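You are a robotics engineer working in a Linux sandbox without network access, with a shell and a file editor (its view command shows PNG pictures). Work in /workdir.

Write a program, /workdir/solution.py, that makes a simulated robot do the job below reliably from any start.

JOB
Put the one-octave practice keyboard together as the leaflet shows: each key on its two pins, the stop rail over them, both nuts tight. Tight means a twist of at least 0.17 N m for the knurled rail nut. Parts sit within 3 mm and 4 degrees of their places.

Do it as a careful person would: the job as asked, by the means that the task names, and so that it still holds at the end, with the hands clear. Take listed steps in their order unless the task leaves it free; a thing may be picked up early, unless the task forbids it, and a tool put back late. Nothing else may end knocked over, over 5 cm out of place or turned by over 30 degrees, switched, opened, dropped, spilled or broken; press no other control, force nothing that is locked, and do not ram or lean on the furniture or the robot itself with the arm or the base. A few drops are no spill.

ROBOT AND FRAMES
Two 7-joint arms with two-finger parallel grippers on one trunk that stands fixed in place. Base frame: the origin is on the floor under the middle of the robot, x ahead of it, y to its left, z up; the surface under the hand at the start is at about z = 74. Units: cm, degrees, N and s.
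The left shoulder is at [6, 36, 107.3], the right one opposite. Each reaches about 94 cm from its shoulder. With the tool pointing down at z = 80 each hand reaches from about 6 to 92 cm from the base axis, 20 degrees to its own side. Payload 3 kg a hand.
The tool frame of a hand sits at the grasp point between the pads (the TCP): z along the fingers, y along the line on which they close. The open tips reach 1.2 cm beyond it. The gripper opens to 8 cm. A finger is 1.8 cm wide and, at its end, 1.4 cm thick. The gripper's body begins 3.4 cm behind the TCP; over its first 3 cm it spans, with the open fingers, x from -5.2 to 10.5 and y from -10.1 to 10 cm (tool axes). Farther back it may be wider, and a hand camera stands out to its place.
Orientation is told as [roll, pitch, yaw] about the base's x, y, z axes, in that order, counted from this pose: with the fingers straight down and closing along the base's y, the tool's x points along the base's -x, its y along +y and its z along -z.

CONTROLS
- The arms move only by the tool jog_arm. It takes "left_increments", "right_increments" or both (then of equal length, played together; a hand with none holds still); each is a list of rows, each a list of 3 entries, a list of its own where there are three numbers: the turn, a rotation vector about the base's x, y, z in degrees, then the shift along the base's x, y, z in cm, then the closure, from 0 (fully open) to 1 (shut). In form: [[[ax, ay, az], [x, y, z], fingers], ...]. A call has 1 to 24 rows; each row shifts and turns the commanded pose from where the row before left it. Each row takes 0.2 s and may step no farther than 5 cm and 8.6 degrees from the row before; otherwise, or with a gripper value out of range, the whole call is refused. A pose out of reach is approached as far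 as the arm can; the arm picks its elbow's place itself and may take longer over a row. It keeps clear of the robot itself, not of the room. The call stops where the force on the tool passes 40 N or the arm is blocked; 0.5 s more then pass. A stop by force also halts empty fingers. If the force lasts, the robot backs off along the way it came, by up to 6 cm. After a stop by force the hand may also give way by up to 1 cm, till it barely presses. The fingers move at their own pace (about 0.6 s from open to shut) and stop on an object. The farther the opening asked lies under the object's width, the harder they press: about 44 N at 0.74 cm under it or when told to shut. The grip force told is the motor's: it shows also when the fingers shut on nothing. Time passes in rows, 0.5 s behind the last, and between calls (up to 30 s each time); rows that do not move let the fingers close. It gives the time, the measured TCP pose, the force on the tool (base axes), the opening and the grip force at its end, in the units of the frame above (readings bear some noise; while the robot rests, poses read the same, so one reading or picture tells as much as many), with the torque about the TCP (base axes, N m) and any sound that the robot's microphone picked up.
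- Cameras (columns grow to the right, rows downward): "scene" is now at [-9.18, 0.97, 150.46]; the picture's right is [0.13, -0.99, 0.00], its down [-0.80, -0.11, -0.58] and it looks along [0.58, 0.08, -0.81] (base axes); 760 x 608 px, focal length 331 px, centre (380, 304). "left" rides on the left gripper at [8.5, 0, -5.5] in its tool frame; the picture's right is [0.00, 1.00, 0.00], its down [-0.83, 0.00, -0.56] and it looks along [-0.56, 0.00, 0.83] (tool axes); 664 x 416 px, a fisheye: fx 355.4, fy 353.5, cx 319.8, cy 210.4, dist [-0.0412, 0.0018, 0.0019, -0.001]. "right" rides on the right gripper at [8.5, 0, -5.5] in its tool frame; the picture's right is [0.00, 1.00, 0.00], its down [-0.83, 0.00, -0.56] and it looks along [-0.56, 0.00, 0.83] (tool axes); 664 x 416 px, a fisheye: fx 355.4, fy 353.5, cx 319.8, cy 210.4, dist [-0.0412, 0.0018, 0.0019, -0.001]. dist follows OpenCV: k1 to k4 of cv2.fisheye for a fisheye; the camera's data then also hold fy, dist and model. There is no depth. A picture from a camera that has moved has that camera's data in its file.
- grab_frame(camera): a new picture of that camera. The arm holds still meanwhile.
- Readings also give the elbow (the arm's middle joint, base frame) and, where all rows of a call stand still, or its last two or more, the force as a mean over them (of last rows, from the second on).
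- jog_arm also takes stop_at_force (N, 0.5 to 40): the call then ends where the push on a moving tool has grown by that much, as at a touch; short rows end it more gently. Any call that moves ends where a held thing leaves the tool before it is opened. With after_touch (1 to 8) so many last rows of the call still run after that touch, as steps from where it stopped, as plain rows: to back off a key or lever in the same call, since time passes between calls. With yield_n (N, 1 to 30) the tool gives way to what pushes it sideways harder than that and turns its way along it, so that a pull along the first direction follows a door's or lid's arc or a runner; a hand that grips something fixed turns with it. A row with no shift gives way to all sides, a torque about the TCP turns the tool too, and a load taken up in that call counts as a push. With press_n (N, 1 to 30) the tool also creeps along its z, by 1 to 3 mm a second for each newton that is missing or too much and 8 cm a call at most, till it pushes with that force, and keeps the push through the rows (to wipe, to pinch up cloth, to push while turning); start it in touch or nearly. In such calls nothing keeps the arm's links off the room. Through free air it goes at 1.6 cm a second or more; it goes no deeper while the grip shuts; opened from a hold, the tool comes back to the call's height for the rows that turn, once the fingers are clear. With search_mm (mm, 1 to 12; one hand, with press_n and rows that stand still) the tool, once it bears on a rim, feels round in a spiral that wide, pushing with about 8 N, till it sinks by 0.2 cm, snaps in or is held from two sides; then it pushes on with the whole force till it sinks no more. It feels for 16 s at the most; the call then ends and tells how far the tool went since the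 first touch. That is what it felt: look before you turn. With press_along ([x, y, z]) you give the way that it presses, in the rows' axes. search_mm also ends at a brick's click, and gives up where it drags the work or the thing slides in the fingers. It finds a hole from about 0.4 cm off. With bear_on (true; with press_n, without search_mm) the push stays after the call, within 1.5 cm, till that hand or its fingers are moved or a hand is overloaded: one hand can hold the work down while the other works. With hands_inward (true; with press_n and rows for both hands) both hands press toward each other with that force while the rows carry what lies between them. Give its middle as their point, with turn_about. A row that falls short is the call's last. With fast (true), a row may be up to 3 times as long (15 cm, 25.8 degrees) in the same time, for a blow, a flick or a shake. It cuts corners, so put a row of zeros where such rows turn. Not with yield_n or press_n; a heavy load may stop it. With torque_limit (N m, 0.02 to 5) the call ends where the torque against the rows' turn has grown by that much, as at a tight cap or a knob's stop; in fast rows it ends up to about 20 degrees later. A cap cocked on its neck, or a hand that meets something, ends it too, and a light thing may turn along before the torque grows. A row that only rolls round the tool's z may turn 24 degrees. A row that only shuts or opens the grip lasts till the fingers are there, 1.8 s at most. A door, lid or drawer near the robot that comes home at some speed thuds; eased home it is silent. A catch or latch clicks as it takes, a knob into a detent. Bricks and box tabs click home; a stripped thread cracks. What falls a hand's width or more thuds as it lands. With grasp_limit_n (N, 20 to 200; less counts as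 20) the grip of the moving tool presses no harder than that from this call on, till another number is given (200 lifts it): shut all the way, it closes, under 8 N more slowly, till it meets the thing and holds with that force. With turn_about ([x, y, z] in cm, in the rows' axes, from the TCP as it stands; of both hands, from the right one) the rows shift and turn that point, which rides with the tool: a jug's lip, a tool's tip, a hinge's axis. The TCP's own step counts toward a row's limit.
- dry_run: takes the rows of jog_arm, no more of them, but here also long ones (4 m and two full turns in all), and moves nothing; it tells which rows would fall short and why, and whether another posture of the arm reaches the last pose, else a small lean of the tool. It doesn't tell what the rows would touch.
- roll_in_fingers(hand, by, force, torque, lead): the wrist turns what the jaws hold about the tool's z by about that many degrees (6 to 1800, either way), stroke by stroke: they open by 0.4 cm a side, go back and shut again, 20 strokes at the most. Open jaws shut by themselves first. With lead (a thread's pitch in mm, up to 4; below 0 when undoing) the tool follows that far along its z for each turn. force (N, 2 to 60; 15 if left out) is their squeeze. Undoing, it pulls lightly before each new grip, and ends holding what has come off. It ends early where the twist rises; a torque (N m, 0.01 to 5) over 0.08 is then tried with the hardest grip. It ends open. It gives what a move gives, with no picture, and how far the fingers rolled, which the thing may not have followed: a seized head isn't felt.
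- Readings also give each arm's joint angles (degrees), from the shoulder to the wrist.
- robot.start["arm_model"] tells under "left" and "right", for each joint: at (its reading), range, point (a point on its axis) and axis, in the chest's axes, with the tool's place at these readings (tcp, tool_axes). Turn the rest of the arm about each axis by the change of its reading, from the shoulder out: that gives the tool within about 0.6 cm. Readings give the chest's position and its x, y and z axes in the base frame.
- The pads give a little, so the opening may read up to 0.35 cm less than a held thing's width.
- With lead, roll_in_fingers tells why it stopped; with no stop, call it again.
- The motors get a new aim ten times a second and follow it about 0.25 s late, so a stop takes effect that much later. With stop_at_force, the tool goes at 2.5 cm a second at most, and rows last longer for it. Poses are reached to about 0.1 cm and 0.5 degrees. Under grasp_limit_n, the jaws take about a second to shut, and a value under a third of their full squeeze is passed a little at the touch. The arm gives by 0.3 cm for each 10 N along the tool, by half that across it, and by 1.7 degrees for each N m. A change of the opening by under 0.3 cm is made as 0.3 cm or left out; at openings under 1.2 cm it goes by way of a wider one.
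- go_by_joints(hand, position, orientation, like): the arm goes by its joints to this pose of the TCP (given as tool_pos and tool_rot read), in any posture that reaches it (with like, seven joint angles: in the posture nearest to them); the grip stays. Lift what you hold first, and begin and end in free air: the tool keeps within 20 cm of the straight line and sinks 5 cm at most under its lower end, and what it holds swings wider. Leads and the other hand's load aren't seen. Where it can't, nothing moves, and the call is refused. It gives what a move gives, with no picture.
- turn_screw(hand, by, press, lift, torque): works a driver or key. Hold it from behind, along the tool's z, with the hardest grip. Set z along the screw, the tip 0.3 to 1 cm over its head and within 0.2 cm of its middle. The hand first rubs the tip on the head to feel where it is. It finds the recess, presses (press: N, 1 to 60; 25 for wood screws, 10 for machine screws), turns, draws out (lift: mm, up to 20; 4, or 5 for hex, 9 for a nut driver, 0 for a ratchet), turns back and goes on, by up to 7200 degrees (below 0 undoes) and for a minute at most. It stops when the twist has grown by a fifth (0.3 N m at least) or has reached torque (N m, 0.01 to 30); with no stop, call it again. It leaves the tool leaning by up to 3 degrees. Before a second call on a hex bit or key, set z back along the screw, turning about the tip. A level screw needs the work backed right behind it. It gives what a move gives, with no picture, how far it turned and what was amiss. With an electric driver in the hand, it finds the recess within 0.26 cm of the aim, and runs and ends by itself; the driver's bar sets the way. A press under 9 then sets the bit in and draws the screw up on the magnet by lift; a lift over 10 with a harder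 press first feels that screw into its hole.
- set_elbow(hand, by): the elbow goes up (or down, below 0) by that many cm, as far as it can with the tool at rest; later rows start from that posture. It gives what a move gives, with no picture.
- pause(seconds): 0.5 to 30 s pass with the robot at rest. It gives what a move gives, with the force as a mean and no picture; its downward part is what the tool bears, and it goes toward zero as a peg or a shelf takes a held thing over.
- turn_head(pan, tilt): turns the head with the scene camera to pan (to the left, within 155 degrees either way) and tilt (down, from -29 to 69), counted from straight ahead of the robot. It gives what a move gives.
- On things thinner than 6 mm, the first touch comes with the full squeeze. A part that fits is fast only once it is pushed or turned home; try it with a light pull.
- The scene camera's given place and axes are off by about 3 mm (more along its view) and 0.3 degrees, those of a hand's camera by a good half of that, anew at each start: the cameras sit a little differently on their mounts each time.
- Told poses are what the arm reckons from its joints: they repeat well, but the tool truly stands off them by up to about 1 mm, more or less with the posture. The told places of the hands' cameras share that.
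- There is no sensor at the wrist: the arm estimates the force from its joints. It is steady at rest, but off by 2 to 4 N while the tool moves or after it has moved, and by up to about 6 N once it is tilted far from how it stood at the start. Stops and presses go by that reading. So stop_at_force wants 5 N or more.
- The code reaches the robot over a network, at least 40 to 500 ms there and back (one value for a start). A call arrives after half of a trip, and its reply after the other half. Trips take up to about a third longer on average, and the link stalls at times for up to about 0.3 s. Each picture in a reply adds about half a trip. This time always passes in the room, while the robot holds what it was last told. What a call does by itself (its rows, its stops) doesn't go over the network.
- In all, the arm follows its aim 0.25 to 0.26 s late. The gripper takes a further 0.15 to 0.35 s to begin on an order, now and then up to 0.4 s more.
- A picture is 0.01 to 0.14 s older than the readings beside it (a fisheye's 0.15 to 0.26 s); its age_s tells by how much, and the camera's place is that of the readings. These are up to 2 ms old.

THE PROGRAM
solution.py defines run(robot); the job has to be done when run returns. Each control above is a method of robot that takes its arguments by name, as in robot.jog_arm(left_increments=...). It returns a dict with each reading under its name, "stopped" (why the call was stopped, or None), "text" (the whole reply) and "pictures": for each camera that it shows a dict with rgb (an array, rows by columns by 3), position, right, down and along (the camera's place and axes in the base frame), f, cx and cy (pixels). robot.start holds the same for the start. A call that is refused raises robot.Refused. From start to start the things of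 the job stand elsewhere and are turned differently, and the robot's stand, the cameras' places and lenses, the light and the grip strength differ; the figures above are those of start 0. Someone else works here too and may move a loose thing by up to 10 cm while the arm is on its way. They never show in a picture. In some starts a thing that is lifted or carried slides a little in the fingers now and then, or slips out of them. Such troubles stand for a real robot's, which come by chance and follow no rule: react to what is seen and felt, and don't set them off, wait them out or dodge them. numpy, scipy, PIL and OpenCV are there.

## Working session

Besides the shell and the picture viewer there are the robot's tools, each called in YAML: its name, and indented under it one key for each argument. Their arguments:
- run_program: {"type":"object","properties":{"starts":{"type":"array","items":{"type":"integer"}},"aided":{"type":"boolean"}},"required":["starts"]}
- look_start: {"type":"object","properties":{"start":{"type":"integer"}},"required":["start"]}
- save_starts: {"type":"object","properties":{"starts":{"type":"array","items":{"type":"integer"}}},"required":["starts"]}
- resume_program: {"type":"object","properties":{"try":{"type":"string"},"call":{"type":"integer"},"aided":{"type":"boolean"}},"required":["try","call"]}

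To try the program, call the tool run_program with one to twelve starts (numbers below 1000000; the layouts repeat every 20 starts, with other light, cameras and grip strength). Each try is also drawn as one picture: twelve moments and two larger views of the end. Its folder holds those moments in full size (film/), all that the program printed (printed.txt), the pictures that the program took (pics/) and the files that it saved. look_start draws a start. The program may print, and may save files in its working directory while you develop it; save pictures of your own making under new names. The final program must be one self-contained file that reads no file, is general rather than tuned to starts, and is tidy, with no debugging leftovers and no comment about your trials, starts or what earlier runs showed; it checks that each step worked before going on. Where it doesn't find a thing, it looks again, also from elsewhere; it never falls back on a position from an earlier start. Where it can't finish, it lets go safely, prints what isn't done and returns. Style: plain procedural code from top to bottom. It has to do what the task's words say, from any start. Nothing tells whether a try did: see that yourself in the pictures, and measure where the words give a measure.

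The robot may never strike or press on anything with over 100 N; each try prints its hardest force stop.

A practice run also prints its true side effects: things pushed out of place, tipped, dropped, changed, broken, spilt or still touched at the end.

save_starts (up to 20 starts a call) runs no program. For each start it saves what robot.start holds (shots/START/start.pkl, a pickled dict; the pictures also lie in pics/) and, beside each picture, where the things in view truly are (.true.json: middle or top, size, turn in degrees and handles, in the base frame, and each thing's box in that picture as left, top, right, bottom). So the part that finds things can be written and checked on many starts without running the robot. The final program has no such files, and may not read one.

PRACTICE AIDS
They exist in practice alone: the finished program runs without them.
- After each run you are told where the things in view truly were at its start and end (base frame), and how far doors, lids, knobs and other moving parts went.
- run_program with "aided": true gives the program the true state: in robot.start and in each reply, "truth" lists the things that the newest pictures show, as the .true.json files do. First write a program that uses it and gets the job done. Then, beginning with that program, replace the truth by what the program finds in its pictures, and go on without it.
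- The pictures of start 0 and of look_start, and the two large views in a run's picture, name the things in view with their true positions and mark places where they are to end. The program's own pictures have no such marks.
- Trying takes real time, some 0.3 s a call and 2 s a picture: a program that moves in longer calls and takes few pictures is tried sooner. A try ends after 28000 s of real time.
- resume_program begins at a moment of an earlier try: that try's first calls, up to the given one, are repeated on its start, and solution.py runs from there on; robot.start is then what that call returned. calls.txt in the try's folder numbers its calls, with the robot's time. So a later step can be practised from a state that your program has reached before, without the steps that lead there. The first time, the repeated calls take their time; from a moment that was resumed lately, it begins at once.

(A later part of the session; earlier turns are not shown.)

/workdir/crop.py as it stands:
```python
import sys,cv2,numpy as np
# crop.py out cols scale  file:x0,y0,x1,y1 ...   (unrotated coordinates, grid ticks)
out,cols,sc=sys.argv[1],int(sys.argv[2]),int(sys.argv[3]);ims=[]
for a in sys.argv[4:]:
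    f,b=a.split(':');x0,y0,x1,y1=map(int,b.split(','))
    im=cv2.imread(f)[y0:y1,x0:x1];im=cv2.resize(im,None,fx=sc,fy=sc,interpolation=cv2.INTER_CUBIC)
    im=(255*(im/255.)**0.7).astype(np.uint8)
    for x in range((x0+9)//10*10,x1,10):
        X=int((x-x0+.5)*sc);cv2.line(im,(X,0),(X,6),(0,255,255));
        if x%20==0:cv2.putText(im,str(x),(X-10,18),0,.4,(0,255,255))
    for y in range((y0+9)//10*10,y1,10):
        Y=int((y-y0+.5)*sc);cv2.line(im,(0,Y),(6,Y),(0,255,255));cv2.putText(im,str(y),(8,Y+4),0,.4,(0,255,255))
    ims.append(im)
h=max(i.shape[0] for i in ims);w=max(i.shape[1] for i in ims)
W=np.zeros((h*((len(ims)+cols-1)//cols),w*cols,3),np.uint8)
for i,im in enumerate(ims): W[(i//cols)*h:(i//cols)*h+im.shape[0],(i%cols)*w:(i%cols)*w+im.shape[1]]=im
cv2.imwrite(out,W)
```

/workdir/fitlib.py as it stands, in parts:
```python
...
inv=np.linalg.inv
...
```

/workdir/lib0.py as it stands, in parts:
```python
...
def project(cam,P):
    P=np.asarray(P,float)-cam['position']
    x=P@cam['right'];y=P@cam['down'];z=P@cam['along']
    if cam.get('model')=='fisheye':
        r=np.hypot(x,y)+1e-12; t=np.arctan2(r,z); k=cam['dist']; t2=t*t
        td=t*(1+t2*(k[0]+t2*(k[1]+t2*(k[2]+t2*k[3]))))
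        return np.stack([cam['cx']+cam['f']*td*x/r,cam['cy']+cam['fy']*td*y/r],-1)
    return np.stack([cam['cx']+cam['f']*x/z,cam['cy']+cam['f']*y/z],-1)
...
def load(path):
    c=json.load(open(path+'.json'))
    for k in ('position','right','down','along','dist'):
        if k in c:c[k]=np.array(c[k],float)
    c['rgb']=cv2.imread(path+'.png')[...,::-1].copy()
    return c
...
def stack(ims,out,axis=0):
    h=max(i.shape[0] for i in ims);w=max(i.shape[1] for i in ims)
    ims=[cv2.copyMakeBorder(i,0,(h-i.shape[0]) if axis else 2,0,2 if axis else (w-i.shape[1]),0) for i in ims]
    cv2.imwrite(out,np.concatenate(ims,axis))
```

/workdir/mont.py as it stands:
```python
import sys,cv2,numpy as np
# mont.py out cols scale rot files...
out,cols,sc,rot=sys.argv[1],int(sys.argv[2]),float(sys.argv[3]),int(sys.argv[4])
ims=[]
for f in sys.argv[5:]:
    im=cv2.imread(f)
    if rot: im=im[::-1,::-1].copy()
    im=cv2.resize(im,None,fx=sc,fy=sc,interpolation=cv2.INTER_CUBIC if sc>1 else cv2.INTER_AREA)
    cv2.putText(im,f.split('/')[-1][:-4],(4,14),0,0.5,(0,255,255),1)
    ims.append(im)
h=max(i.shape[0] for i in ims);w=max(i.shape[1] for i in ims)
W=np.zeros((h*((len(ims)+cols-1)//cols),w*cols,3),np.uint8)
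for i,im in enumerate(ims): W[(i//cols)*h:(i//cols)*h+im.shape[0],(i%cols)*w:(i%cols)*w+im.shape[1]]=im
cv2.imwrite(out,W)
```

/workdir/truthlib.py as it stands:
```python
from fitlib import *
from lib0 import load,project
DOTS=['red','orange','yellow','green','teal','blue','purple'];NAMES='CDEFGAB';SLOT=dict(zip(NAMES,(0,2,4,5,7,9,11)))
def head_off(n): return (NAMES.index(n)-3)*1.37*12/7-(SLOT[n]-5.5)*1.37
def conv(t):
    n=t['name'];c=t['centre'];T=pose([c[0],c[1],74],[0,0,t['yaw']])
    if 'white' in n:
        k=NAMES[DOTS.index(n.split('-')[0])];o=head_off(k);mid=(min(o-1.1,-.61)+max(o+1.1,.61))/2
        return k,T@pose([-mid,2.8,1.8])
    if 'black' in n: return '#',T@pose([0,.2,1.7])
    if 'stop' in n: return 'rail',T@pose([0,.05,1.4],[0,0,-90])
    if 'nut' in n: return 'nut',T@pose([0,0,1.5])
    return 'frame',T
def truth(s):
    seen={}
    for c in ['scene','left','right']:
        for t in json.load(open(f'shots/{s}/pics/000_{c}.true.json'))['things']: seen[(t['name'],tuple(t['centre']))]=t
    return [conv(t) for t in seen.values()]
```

```bash
mkdir -p /workdir/src && cd /workdir/src && cat > a_base.py <<'EOF'
"""Assembles the one-octave practice keyboard: twelve keys, the stop rail and two nuts.

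The hand cameras find the parts on the table and fit their outlines. Each part is picked up,
measured again in the fingers, lined up with the frame in one picture, lowered and checked.
Lengths are in cm, angles in degrees, poses are 4 x 4 matrices.
"""
import itertools

import cv2
import numpy as np
from numpy.linalg import inv, norm
from scipy.ndimage import gaussian_filter1d
from scipy.optimize import linear_sum_assignment
from scipy.spatial.transform import Rotation

# ---------------------------------------------------------------- the robot

TABLE = 74.0
SIDE = {'left': 1, 'right': -1}
DOWN = np.diag([-1.0, 1.0, -1.0, 1.0])
TIP = 1.2
OPEN = 8.0

# ---------------------------------------------------------------- the kit
# Frame axes: x to the treble, y to the back, z up from the table.
# A part's origin lies on its top face; a key's is at its balance hole, with y towards the tail.

PITCH = 1.37
BALANCE_Y = 3.11
KEY_BED = 3.2
CHEEK_TOP = 5.2
STUD_X, STUD_Y, STUD_TOP = 9.9, 1.0, 8.05
WHITE_SLOTS = {'C': 0, 'D': 2, 'E': 4, 'F': 5, 'G': 7, 'A': 9, 'B': 11}
DOT_TINTS = {'C': (0.68, 0.11), 'D': (0.5, -0.15), 'E': (0.27, -0.7), 'F': (-0.1, -0.13),
             'G': (-0.35, 0.13), 'A': (0.0, 0.6), 'B': (0.3, 0.55)}
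HEIGHT = {'black': 1.7, 'rail': 1.4, 'nut': 1.5, 'frame': 0.0, 'leaflet': 0.0,
          **{name: 1.8 for name in WHITE_SLOTS}}

state = {}


class Trouble(Exception):
    """A step did not go as planned and has to be taken again."""


# ---------------------------------------------------------------- geometry

def pose(xyz=(0, 0, 0), turn=(0, 0, 0)):
    T = np.eye(4)
    T[:3, :3] = Rotation.from_rotvec(turn, degrees=True).as_matrix()
    T[:3, 3] = xyz
    return T


def nudge(step):
    return pose(step[:3], step[3:6])


def apply(T, points):
    return np.asarray(points, float) @ T[:3, :3].T + T[:3, 3]


def turn_of(T):
    return Rotation.from_matrix(T[:3, :3]).as_rotvec(degrees=True)


def difference(A, B):
    """Shift and turn that lead from A to B, in A's axes."""
    D = inv(A) @ B
    return np.r_[D[:3, 3], turn_of(D)]


def wrap(angle):
    return (angle + 180) % 360 - 180


def yaw_of(T):
    """The angle of the pose's y axis about the vertical, zero along the base's y."""
    return np.degrees(np.arctan2(-T[0, 1], T[1, 1]))


def lying(kind, x, y, yaw):
    return pose((x, y, TABLE + HEIGHT[kind]), (0, 0, yaw))


def head_offset(name):
    """How far the middle of a white key's wide head lies to the treble side of its lever."""
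    return (list(WHITE_SLOTS).index(name) - 3) * PITCH * 12 / 7 - (WHITE_SLOTS[name] - 5.5) * PITCH


def crosses(eye, points, boxes):
    """Which of the lines of sight from the eye to the points pass through a box."""
    d = points - eye
    d = np.where(np.abs(d) < 1e-9, 1e-9, d)
    hidden = np.zeros(len(points), bool)
    for low, high in boxes:
        a, b = (np.array(low) - eye) / d, (np.array(high) - eye) / d
        enter, leave = np.minimum(a, b).max(1), np.maximum(a, b).min(1)
        hidden |= (enter < leave) & (enter < 1) & (leave > 0)
    return hidden


# ---------------------------------------------------------------- pictures

def camera_pose(picture):
    T = np.eye(4)
    u, _, vt = np.linalg.svd(np.column_stack([picture['right'], picture['down'], picture['along']]))
    T[:3, :3] = u @ vt
    T[:3, 3] = picture['position']
    return T


def make_view(picture, hand, gap):
    rgb = np.asarray(picture['rgb'], np.float32)
    r, g, b = rgb[..., 0], rgb[..., 1], rgb[..., 2]
    return dict(picture, rgb=rgb, told=camera_pose(picture), hand=hand, gap=gap,
                channels=np.dstack([(r + 2 * g + b) / 4, 2.5 * (r - g), 1.2 * (b - g)]))


def eye_of(view):
    """The camera's true pose: the told one, corrected for how it sits on its mount."""
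    return view['told'] @ state['mount'][view['hand']]


def pixels(view, points):
    """Where points in the camera's axes appear in its fisheye picture."""
    x, y, z = points[..., 0], points[..., 1], points[..., 2]
    r = np.hypot(x, y) + 1e-12
    t = np.arctan2(r, z)
    k, t2 = view['dist'], t * t
    s = t * (1 + t2 * (k[0] + t2 * (k[1] + t2 * (k[2] + t2 * k[3])))) / r
    return np.stack([view['cx'] + view['f'] * s * x, view['cy'] + view['fy'] * s * y], -1)


def in_sight(view, points):
    """Which points in the camera's axes lie inside the picture and not behind the gripper."""
    uv = pixels(view, points)
    height, width = view['rgb'].shape[:2]
    inside = ((uv[:, 0] > 8) & (uv[:, 0] < width - 9) & (uv[:, 1] > 6) & (uv[:, 1] < height - 7)
              & (norm(uv - (view['cx'], view['cy']), axis=1) < view['f']))
    boxes = [((-2.6, -10.5, -10), (2.6, 10.5, -3.1))]
    for side in (1, -1):
        for x, near, far, top, end in ((1.15, -0.05, 1.7, -1.0, 1.45), (1.3, 0.3, 2.3, -1.8, -0.5),
                                       (1.3, 0.9, 3.0, -3.4, -1.3)):
            ys = sorted((side * (view['gap'] / 2 + near), side * (view['gap'] / 2 + far)))
            boxes.append(((-x, ys[0], top), (x, ys[1], end)))
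    lens = state['lens'][view['hand']]
    inside[inside] = ~crosses(lens[:3, 3], apply(lens, points[inside]), boxes)
    return inside


def sample(image, uv):
    flat = np.asarray(uv, np.float32).reshape(-1, uv.shape[-2], 2)
    values = cv2.remap(image, flat, None, cv2.INTER_LINEAR, borderMode=cv2.BORDER_REPLICATE)
    return values.reshape(uv.shape[:-1] + (-1,))

EOF
cat > b_survey.py <<'EOF'

# ---------------------------------------------------------------- finding things on the table

MAP_ORIGIN = np.array([20.0, -78.0])
MAP_SHAPE = (270, 468)
MAP_SCALE = 3
LEVELS = (0.0, 1.7, 2.9, 5.2)


def tints(rgb):
    """Log brightness, redness and blueness."""
    log = np.log(rgb + 4)
    return np.stack([log[..., 1], log[..., 0] - log[..., 1], log[..., 2] - log[..., 1]], -1)


def ramp(value, zero, one):
    return np.clip((value - zero) / (one - zero), 0, 1)


def table_tint(tint, weight):
    """The green table's own tint around each cell of one picture's map."""
    middle = tint[weight > 0.25 * weight.max()]
    typical = np.median(middle[middle[:, 1] < np.percentile(middle[:, 1], 30)], axis=0)
    bare = (weight > 0) & (np.abs(tint - typical) < (0.45, 0.07, 0.12)).all(-1)
    bare = bare.astype(np.float32)[..., None]
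    share = cv2.GaussianBlur(bare, (0, 0), 6 * MAP_SCALE)[..., None]
    return (cv2.GaussianBlur(tint * bare, (0, 0), 6 * MAP_SCALE) + 0.02 * typical) / (share + 0.02)


def map_table(views):
    """Maps of the table from above, one for each level, in tints relative to the bare table."""
    cells = MAP_ORIGIN + np.indices(MAP_SHAPE).reshape(2, -1).T / MAP_SCALE
    sums = {level: np.zeros(MAP_SHAPE + (4,), np.float32) for level in LEVELS}
    for view in views:
        eye, picture = eye_of(view), tints(view['rgb'])
        view['table'] = None
        for level in LEVELS:
            points = apply(inv(eye), np.c_[cells, np.full(len(cells), TABLE + level)])
            weight = in_sight(view, points) * ((eye[2, 3] - TABLE) / norm(points, axis=1)) ** 12
            weight = weight.reshape(MAP_SHAPE)
            tint = sample(picture, pixels(view, points).reshape(MAP_SHAPE + (2,)))
            if view['table'] is None:
                view['table'] = table_tint(tint, weight)
            sums[level] += weight[..., None] * np.dstack([tint - view['table'], np.ones(MAP_SHAPE)])
    return {level: np.where(s[..., 3:] > 2e-3, s[..., :3] / (s[..., 3:] + 1e-12), np.nan)
            for level, s in sums.items()}


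def classify(maps):
    """For each material and level, how much each cell looks like it."""
    classes = {}
    for level, tint in maps.items():
        light, red, blue = tint[..., 0], tint[..., 1], tint[..., 2]
        green = ramp(red, 0.13, 0.06) * ramp(light, 0.4, 0.25)
        white = ramp(light, 0.3, 0.5) * ramp(blue, -0.1, -0.02)
        yellow = ramp(light, -0.05, 0.15) * ramp(red, 0.12, 0.2) * ramp(blue, -0.04, -0.12)
        brown = ramp(red, 0.08, 0.16) * (1 - yellow) * ramp(light, 0.6, 0.4)
        dark = ramp(red, 0.04, 0.12) * ramp(light, 0.1, -0.15)
        for name, share in (('green', green), ('white', white), ('yellow', yellow), ('brown', brown),
                            ('dark', dark), ('not white', 1 - white), ('not yellow', 1 - yellow),
                            ('not brown', 1 - brown)):
            classes[name, level] = np.nan_to_num(share).astype(np.float32)
    return classes


def spots(xs, ys):
    return np.array(list(itertools.product(xs, ys)), float)


def ring(radius, count):
    angles = np.arange(count) * 2 * np.pi / count
    return radius * np.c_[np.cos(angles), np.sin(angles)]


def template(kind):
    """Groups of spots on and around a thing, each with the material and level to be seen there."""
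    span = np.linspace
    lever = [('yellow', 1.7, spots((-0.25, 0.25), span(1, 9.6, 7))),
             ('yellow', 1.7, spots((0,), (-2.2, -1.2))),
             ('not yellow', 1.7, spots((-0.25, 0.25), (10.8, 11.3))),
             ('not yellow', 1.7, spots((-1.2, 1.2), span(-2, 9.6, 5)))]
    return {
        'white': lever + [('white', 1.7, spots((-0.25, 0.25), span(-3.5, -11.5, 6))),
                          ('not white', 1.7, spots((-1.2, 1.2), span(-3.5, -9.5, 4)))],
        'black': lever + [('dark', 2.9, spots((-0.2, 0.2), span(-4, -9.6, 5)))],
        'rail': [('brown', 1.7, spots((-0.4, 0.4), span(-10.8, 10.8, 9))),
                 ('brown', 1.7, spots((0,), (-10.8, 10.8))),
                 ('green', 0.0, spots((-1.9, 1.9), span(-10, 10, 7))),
                 ('not brown', 1.7, spots((-0.4, 0.4), (-12.3, 12.3)))],
        'nut': [('yellow', 1.7, ring(0.8, 10)), ('green', 0.0, ring(2.4, 12)),
                ('not yellow', 1.7, ring(1.8, 12))],
        'frame': [('brown', 5.2, spots((-10.7, -9.1), span(-13.2, 13.2, 8))),
                  ('brown', 5.2, spots((9.1, 10.7), span(-13.2, 13.2, 8))),
                  ('not brown', 5.2, spots((-10, 10), (-15.8, 15.8))),
                  ('not brown', 5.2, spots((-13.2, 13.2), span(-12, 12, 7))),
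                  ('green', 1.7, spots(span(-6, 6, 5), (-10.8, -9, -7, -5))),
                  ('brown', 1.7, spots(span(-6, 6, 5), (-3.2, -0.5, 6, 9)))],
        'leaflet': [('white', 0.0, spots(span(-19.5, 19.5, 21), (0.5, 1.0))),
                    ('not white', 0.0, spots(span(-19.5, 19.5, 14), (-0.7,))),
                    ('white', 2.9, spots(span(-19.5, 19.5, 21), (1.7,))),
                    ('white', 5.2, spots(span(-19.5, 19.5, 21), (3.0,))),
                    ('not white', 2.9, spots((-22, 22), (1.7,)))]}[kind]


def best_matches(classes, kind, anchors, count, apart):
    """The best places (score, x, y, yaw) for a thing, tried at the anchor cells in all turns."""
    cells, groups = np.argwhere(anchors), template(kind)
    best, best_yaw = np.zeros(len(cells)), np.zeros(len(cells))
    turns = {'nut': [0], 'rail': range(0, 180, 2), 'leaflet': range(-130, -49)}.get(kind, range(0, 360, 2))
    padded = {(name, level): np.pad(classes[name, level], 80) for name, level, _ in groups}
    width = MAP_SHAPE[1] + 160
    index = (cells + 80) @ (width, 1)
    for yaw in turns:
        turn = pose(turn=(0, 0, yaw))[:2, :2]
        live, score = np.arange(len(cells)), np.ones(len(cells))
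        for name, level, where in groups:
            offsets = np.rint(where @ turn.T * MAP_SCALE).astype(int) @ (width, 1)
            score = score * (0.15 + 0.85 * padded[name, level].take(index[live, None] + offsets).mean(1))
            better = score > np.maximum(best[live], 0.15)
            live, score = live[better], score[better]
        best[live], best_yaw[live] = score, yaw
    matches, places = [], MAP_ORIGIN + cells / MAP_SCALE
    while len(matches) < count and best.any():
        i = best.argmax()
        matches.append((best[i], *places[i], best_yaw[i]))
        best[norm(places - places[i], axis=1) < apart] = 0
    return matches

EOF
cat > ../dev.py <<'EOF'
import sys,glob,json,pickle,time,os
sys.path.insert(0,'/workdir')
import numpy as np,cv2
def build(extra=()):
    fs=sorted(glob.glob('/workdir/src/[a-y]_*.py'))+list(extra)
    return ''.join(open(f).read() for f in fs)
exec(compile(build(),'built','exec'))
from lib0 import load
from truthlib import truth
np.set_printoptions(precision=2,suppress=True,linewidth=170)
_d=pickle.load(open('/workdir/shots/0/start.pkl','rb'))
def _tool(r,h):
    T=np.eye(4);T[:3,:3]=Rotation.from_euler('xyz',r[h+'_tool_rot'],degrees=True).as_matrix();T[:3,3]=r[h+'_tool_pos'];return T@DOWN
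state['mount']={h:np.eye(4) for h in SIDE}
state['lens']={h:inv(_tool(_d,h))@camera_pose(_d['pictures'][h]) for h in SIDE}
def lv(f,gap=8):
    f=f[:-4] if f.endswith('.png') else f
    v=make_view(load(f),f.split('_')[-1],gap);v['name']=f;return v
def survey_views(d): return [lv(f) for f in sorted(glob.glob(d+'/pics/0*_*t.png')) if '000_' not in f][:8]
EOF
cd /workdir && cat > t1.py <<'EOF'
from dev import *
print(state['lens'])
ims=[]
for s in (0,4,5,6):
    V=survey_views(f'runs/006_start{s}');t=time.time();M=map_table(V);C=classify(M);print(time.time()-t)
    a=np.dstack([C['white',1.7]+.15*C['brown',1.7],C['white',1.7]+C['yellow',1.7]+.3*C['green',1.7],C['white',1.7]+C['yellow',1.7]+.6*C['brown',1.7]])
    m=np.nan_to_num(M[1.7]);b=np.exp(np.dstack([m[...,0]+m[...,2],m[...,0],m[...,0]+m[...,1]]))*.4
    ims.append(np.hstack([a[::-1,::-1],b[::-1,::-1]]))
cv2.imwrite('tmp/m.png',cv2.resize((np.clip(np.vstack(ims),0,1)*255).astype(np.uint8),None,fx=1.3,fy=1.3))
EOF
python t1.py
```

```text
{'left': array([[ 0.  , -0.83, -0.56,  8.49],
       [ 1.  ,  0.  , -0.  ,  0.04],
       [ 0.  , -0.56,  0.83, -5.47],
       [ 0.  ,  0.  ,  0.  ,  1.  ]]), 'right': array([[ 0.  , -0.83, -0.56,  8.48],
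       [ 1.  ,  0.  , -0.  ,  0.03],
       [ 0.  , -0.56,  0.83, -5.43],
       [ 0.  ,  0.  ,  0.  ,  1.  ]])}
3.2012155055999756
2.903470993041992
3.049748182296753
3.0412542819976807
```

View /workdir/tmp/m.png

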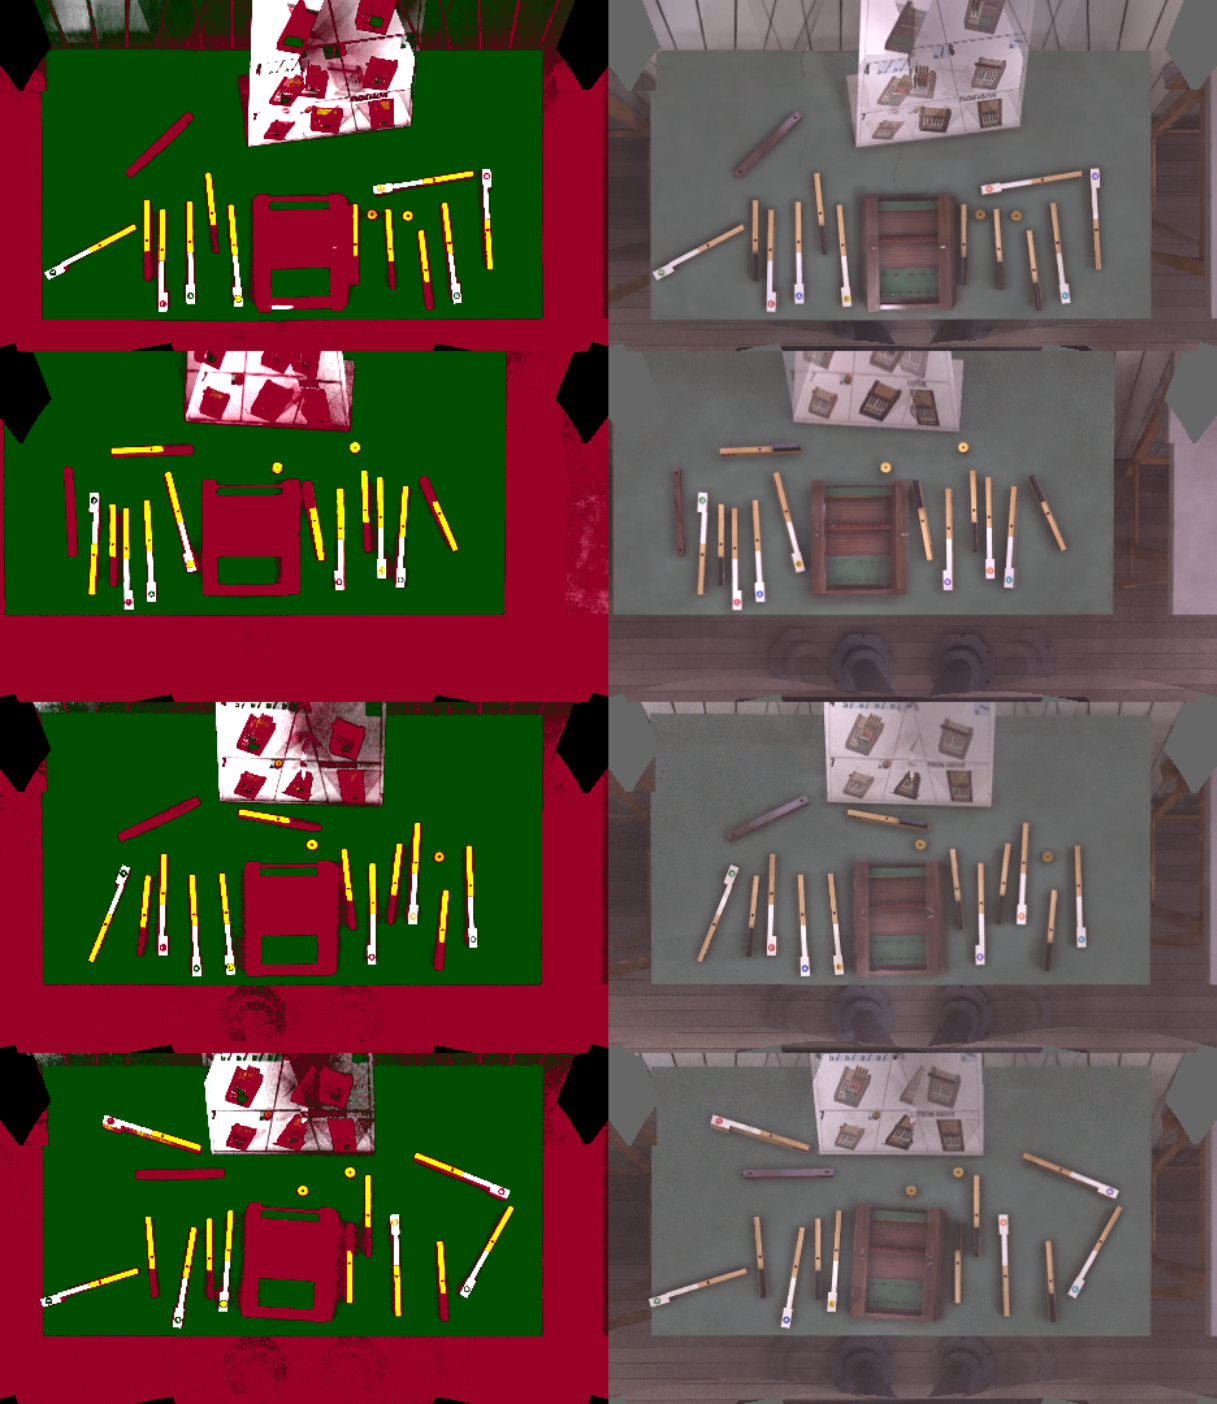

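```bash
cd /workdir && python - <<'EOF'
s=open('src/b_survey.py').read()
s=s.replace("""        dark = ramp(red, 0.04, 0.12) * ramp(light, 0.1, -0.15)
""","""        dark = ramp(red, 0.04, 0.12) * ramp(light, 0.1, -0.15)
        pale = ramp(light, 0.0, 0.2) * ramp(red, 0.02, 0.07) * ramp(red, 0.26, 0.19)
""").replace("""('dark', dark), ('not white', 1 - white), ('not yellow', 1 - yellow),
                            ('not brown', 1 - brown)):""","""('dark', dark), ('pale', pale), ('not white', 1 - white),
                            ('not yellow', 1 - yellow), ('not brown', 1 - brown), ('not pale', 1 - pale)):""")
a=s.index("        'leaflet': [");b=s.index("}[kind]")
s=s[:a]+"""        'leaflet': [('pale', 0.0, spots(span(-19.5, 19.5, 21), (0.5, 1.0))),
                    ('green', 0.0, spots(span(-19.5, 19.5, 14), (-0.7,))),
                    ('pale', 2.9, spots(span(-19.5, 19.5, 21), (1.7,))),
                    ('pale', 1.7, spots((-20, 20), (1.0,))),
                    ('not pale', 1.7, spots((-22, 22), (0.6,)))]"""+s[b:]
open('src/b_survey.py','w').write(s)
EOF
cat > t1.py <<'EOF'
from dev import *
for s in range(10):
    V=survey_views(f'runs/006_start{s}');M=map_table(V);C=classify(M);t=time.time()
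    pickle.dump(M,open(f'tmp/map{s}.pkl','wb'))
    tr=truth(s)
    def err(m,kinds):
        return min(norm(np.array(m[1:3])-T[:2,3])+abs(wrap((m[3]-yaw_of(T))*(2 if n=='rail' else 0 if n=='nut' else 1)))*.1 for n,T in tr if n in kinds)
    out=[]
    g=np.zeros(MAP_SHAPE,bool);g[::2,::2]=True
    near=cv2.dilate(C['yellow',1.7],np.ones((5,5)))>.5
    for kind,anch,n,ap,ks in (('frame',(C['brown',1.7]>.5)&g,2,8,['frame']),('white',near,8,2,'CDEFGAB'),('black',near,6,2,['#']),('rail',C['brown',1.7]>.5,2,3,['rail']),('nut',near,3,2,['nut'])):
        ms=best_matches(C,kind,anch,n,ap)
        out.append(kind+' '+' '.join('%.2f(%.1f)'%(m[0],err(m,ks)) for m in ms))
    ms=best_matches(C,'leaflet',(cv2.dilate(C['pale',0.],np.ones((3,3)))>.5)&(cv2.dilate(C['green',0.],np.ones((3,3)))>.5),2,8)
    print(s,' | '.join(out),np.array(ms).round(2).tolist(),'%.1fs'%(time.time()-t))
EOF
python t1.py
```

```text
0 frame 0.69(0.3) 0.28(20.5) | white 1.00(0.4) 1.00(0.3) 1.00(0.1) 1.00(0.4) 1.00(0.5) 1.00(0.5) 1.00(0.5) 0.75(1.9) | black 1.00(0.3) 1.00(0.3) 1.00(0.4) 1.00(0.3) 0.97(0.4) 0.73(1.8) | rail 1.00(0.9) 0.82(47.5) | nut 1.00(0.4) 0.82(47.1) 0.78(36.3) [[0.71, 75.0, -6.33, -82.0], [0.5, 102.67, 39.0, -74.0]] 1.5s
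1 frame 0.98(0.6) 0.23(26.6) | white 1.00(0.6) 1.00(0.6) 1.00(0.6) 1.00(0.3) 1.00(0.6) 1.00(0.5) 1.00(0.6) 0.75(1.8) | black 1.00(16.8) 1.00(0.5) 1.00(0.6) 1.00(0.3) 0.99(0.4) 0.97(0.8) | rail 1.00(1.3) 0.74(39.1) | nut 0.97(0.1) 0.75(29.0) 0.73(35.6) [[0.74, 82.33, 5.33, -90.0], [0.43, 103.33, 46.33, -89.0]] 2.6s
2 frame 0.73(0.8) 0.26(25.5) | white 1.00(0.3) 1.00(0.5) 1.00(0.5) 1.00(0.3) 1.00(0.4) 1.00(0.4) 0.98(0.5) 0.75(1.6) | black 1.00(0.5) 1.00(0.3) 1.00(0.5) 1.00(1.0) 0.99(0.3) 0.74(1.9) | rail 1.00(0.5) 0.74(65.9) | nut 1.00(0.4) 1.00(0.4) 0.79(21.6) [[0.74, 80.33, 3.0, -92.0], [0.5, 104.33, 38.33, -88.0]] 2.9s
3 frame 0.73(1.0) 0.29(27.6) | white 1.00(0.2) 1.00(0.5) 1.00(0.0) 1.00(0.2) 1.00(0.4) 1.00(0.1) 1.00(0.4) 0.75(1.7) | black 1.00(0.3) 1.00(0.4) 1.00(0.6) 1.00(0.5) 0.99(0.2) 0.83(13.8) | rail 1.00(0.4) 0.69(27.7) | nut 0.97(0.1) 0.96(0.1) 0.81(31.8) [[0.77, 85.33, -7.67, -84.0], [0.32, 84.67, 2.67, -85.0]] 2.0s
4 frame 0.58(0.8) 0.27(25.8) | white 1.00(0.5) 1.00(0.4) 1.00(0.2) 1.00(0.5) 1.00(0.5) 1.00(0.5) 1.00(0.3) 0.75(1.6) | black 1.00(0.5) 1.00(0.8) 1.00(0.5) 1.00(0.9) 0.86(0.5) 0.73(1.6) | rail 1.00(0.6) 0.54(65.6) | nut 0.98(0.1) 0.98(0.2) 0.84(12.3) [[0.64, 91.67, 9.67, -94.0], [0.28, 92.0, 19.67, -93.0]] 2.4s
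5 frame 0.93(0.4) 0.30(24.8) | white 1.00(0.6) 1.00(0.6) 1.00(0.2) 1.00(0.4) 1.00(0.1) 1.00(0.2) 1.00(0.3) 0.75(1.6) | black 1.00(0.3) 1.00(0.3) 1.00(0.2) 1.00(0.5) 0.98(0.8) 0.76(2.0) | rail 0.91(0.2) 0.79(57.6) | nut 1.00(0.3) 0.90(0.4) 0.81(16.7) [[0.74, 84.33, 1.33, -92.0], [0.34, 108.0, 23.0, -90.0]] 1.6s
6 frame 0.79(0.6) 0.24(25.6) | white 1.00(0.5) 1.00(0.5) 1.00(0.5) 1.00(0.4) 1.00(0.5) 1.00(0.5) 0.95(0.2) 0.75(1.6) | black 1.00(0.1) 1.00(0.5) 1.00(0.1) 1.00(0.4) 1.00(0.4) 0.74(1.8) | rail 0.99(0.6) 0.79(47.1) | nut 1.00(0.2) 1.00(0.3) 0.73(5.2) [[0.76, 84.67, 3.33, -91.0], [0.45, 108.0, 39.33, -90.0]] 1.8s
7 frame 0.61(0.8) 0.21(24.6) | white 1.00(0.3) 1.00(0.5) 1.00(0.4) 1.00(0.5) 1.00(0.5) 1.00(0.5) 0.99(0.4) 0.75(1.9) | black 1.00(0.5) 1.00(0.4) 1.00(0.2) 1.00(0.3) 1.00(0.7) 0.77(2.0) | rail 1.00(0.2) 0.77(36.3) | nut 1.00(0.3) 0.87(0.2) 0.79(38.4) [[0.78, 82.33, 4.67, -88.0], [0.4, 108.0, 43.67, -90.0]] 1.9s
8 frame 0.90(1.0) 0.31(25.7) | white 1.00(0.5) 1.00(0.6) 1.00(0.4) 1.00(0.4) 1.00(0.5) 1.00(0.2) 1.00(0.3) 0.75(2.2) | black 1.00(0.4) 1.00(0.7) 1.00(0.3) 1.00(0.9) 1.00(0.5) 0.73(2.0) | rail 1.00(0.8) 0.72(46.1) | nut 1.00(0.2) 0.95(0.3) 0.76(26.9) [[0.8, 86.67, 1.33, -85.0], [0.35, 85.67, 13.0, -85.0]] 1.6s
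9 frame 0.74(0.7) 0.27(27.1) | white 1.00(0.4) 1.00(0.1) 1.00(0.2) 1.00(0.3) 1.00(0.5) 1.00(0.3) 1.00(0.5) 0.75(2.0) | black 1.00(0.3) 1.00(0.7) 1.00(0.2) 1.00(0.1) 1.00(0.3) 0.76(2.3) | rail 1.00(0.7) 0.72(35.3) | nut 0.78(52.5) 0.75(50.5) 0.73(55.5) [[0.75, 74.67, -3.67, -85.0], [0.41, 101.33, 44.67, -73.0]] 1.4s
```

```bash
cd /workdir && cat > t1.py <<'EOF'
from dev import *
for s in range(10):
    M=pickle.load(open(f'tmp/map{s}.pkl','rb'));o=[]
    for n,T in truth(s):
        if n=='nut':
            p=(T[:2,3]+ring(.8,12)-MAP_ORIGIN)*MAP_SCALE
            o.append(np.median(M[1.7][tuple(np.rint(p).astype(int).T)],0))
        if n=='#':
            p=(apply(T,[[0,y,0] for y in (-4,-6,-8,-9.5)])[:,:2]-MAP_ORIGIN)*MAP_SCALE
            if len(o)<7:o.append(np.median(M[2.9][tuple(np.rint(p).astype(int).T)],0))
    print(s,*o)
M=pickle.load(open('tmp/map1.pkl','rb'));C=classify(M)
print(best_matches(C,'black',cv2.dilate(C['yellow',1.7],np.ones((5,5)))>.5,6,2))
EOF
python t1.py
```

```text
0 [-0.39  0.14  0.09] [-0.53  0.17  0.09] [-0.4   0.15  0.08] [-0.38  0.14  0.04] [-0.26  0.15  0.06] [ 0.19  0.27 -0.43] [ 0.08  0.28 -0.41]
1 [-0.23  0.1   0.12] [-0.44  0.14  0.03] [-0.44  0.17  0.08] [-0.39  0.16  0.09] [-0.48  0.15  0.07] [ 0.03  0.29 -0.35] [ 0.21  0.27 -0.36]
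2 [-0.31  0.14  0.1 ] [-0.42  0.15  0.1 ] [-0.27  0.12  0.13] [-0.54  0.19  0.1 ] [-0.47  0.16  0.07] [ 0.31  0.26 -0.38] [ 0.14  0.28 -0.36]
3 [-0.35  0.14  0.09] [-0.5   0.17  0.1 ] [-0.53  0.16  0.09] [-0.46  0.16  0.08] [-0.46  0.16  0.09] [ 0.23  0.27 -0.37] [ 0.26  0.28 -0.4 ]
4 [-0.04  0.14  0.18] [-0.52  0.17  0.11] [-0.33  0.17  0.15] [-0.45  0.17  0.11] [-0.37  0.17  0.14] [ 0.67  0.26 -0.47] [ 0.67  0.21 -0.42]
5 [-0.15  0.11  0.12] [-0.49  0.16  0.09] [-0.38  0.15  0.06] [-0.41  0.16  0.07] [-0.53  0.19  0.09] [ 0.11  0.27 -0.37] [ 0.26  0.26 -0.38]
6 [-0.36  0.14  0.1 ] [-0.47  0.16  0.08] [-0.44  0.17  0.09] [-0.37  0.14  0.07] [-0.47  0.15  0.05] [ 0.28  0.25 -0.36] [ 0.24  0.26 -0.35]
7 [-0.34  0.14  0.08] [-0.39  0.15  0.17] [-0.43  0.14  0.05] [-0.5   0.17  0.07] [-0.52  0.17  0.05] [ 0.11  0.29 -0.39] [ 0.29  0.29 -0.4 ]
8 [-0.37  0.16  0.08] [-0.24  0.09  0.08] [-0.36  0.15  0.07] [-0.45  0.17  0.06] [-0.47  0.17  0.05] [ 0.39  0.26 -0.41] [ 0.27  0.27 -0.39]
9 [-0.42  0.14  0.1 ] [-0.32  0.14  0.08] [-0.5   0.19  0.07] [-0.45  0.17  0.07] [-0.53  0.2   0.07] [ 0.02  0.3  -0.37] [ 0.07  0.29 -0.38]
[(np.float64(1.0), np.float64(36.66666666666667), np.float64(-34.333333333333336), np.float64(270.0)), (np.float64(1.0), np.float64(43.66666666666667), np.float64(-34.333333333333336), np.float64(90.0)), (np.float64(1.0), np.float64(44.66666666666667), np.float64(40.0), np.float64(268.0)), (np.float64(1.0), np.float64(50.0), np.float64(-24.666666666666664), np.float64(272.0)), (np.float64(0.9905479383604074), np.float64(44.33333333333333), np.float64(-13.333333333333329), np.float64(266.0)), (np.float64(0.9734737849477852), np.float64(75.33333333333334), np.float64(20.66666666666667), np.float64(160.0))]
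```

```bash
cd /workdir && P=runs/003_start0/pics; python crop.py tmp/m1.png 2 4 $P/085_right.png:250,150,410,270 $P/088_right.png:240,220,400,340 && python mont.py tmp/m2.png 2 1 0 $P/061_left.png $P/067_left.png $P/009_left.png $P/046_right.png && python -c "
import cv2,numpy as np
from lib0 import stack
stack([cv2.imread('tmp/m1.png'),cv2.imread('tmp/m2.png')],'tmp/m.png')"
```

```text
(no output)
```

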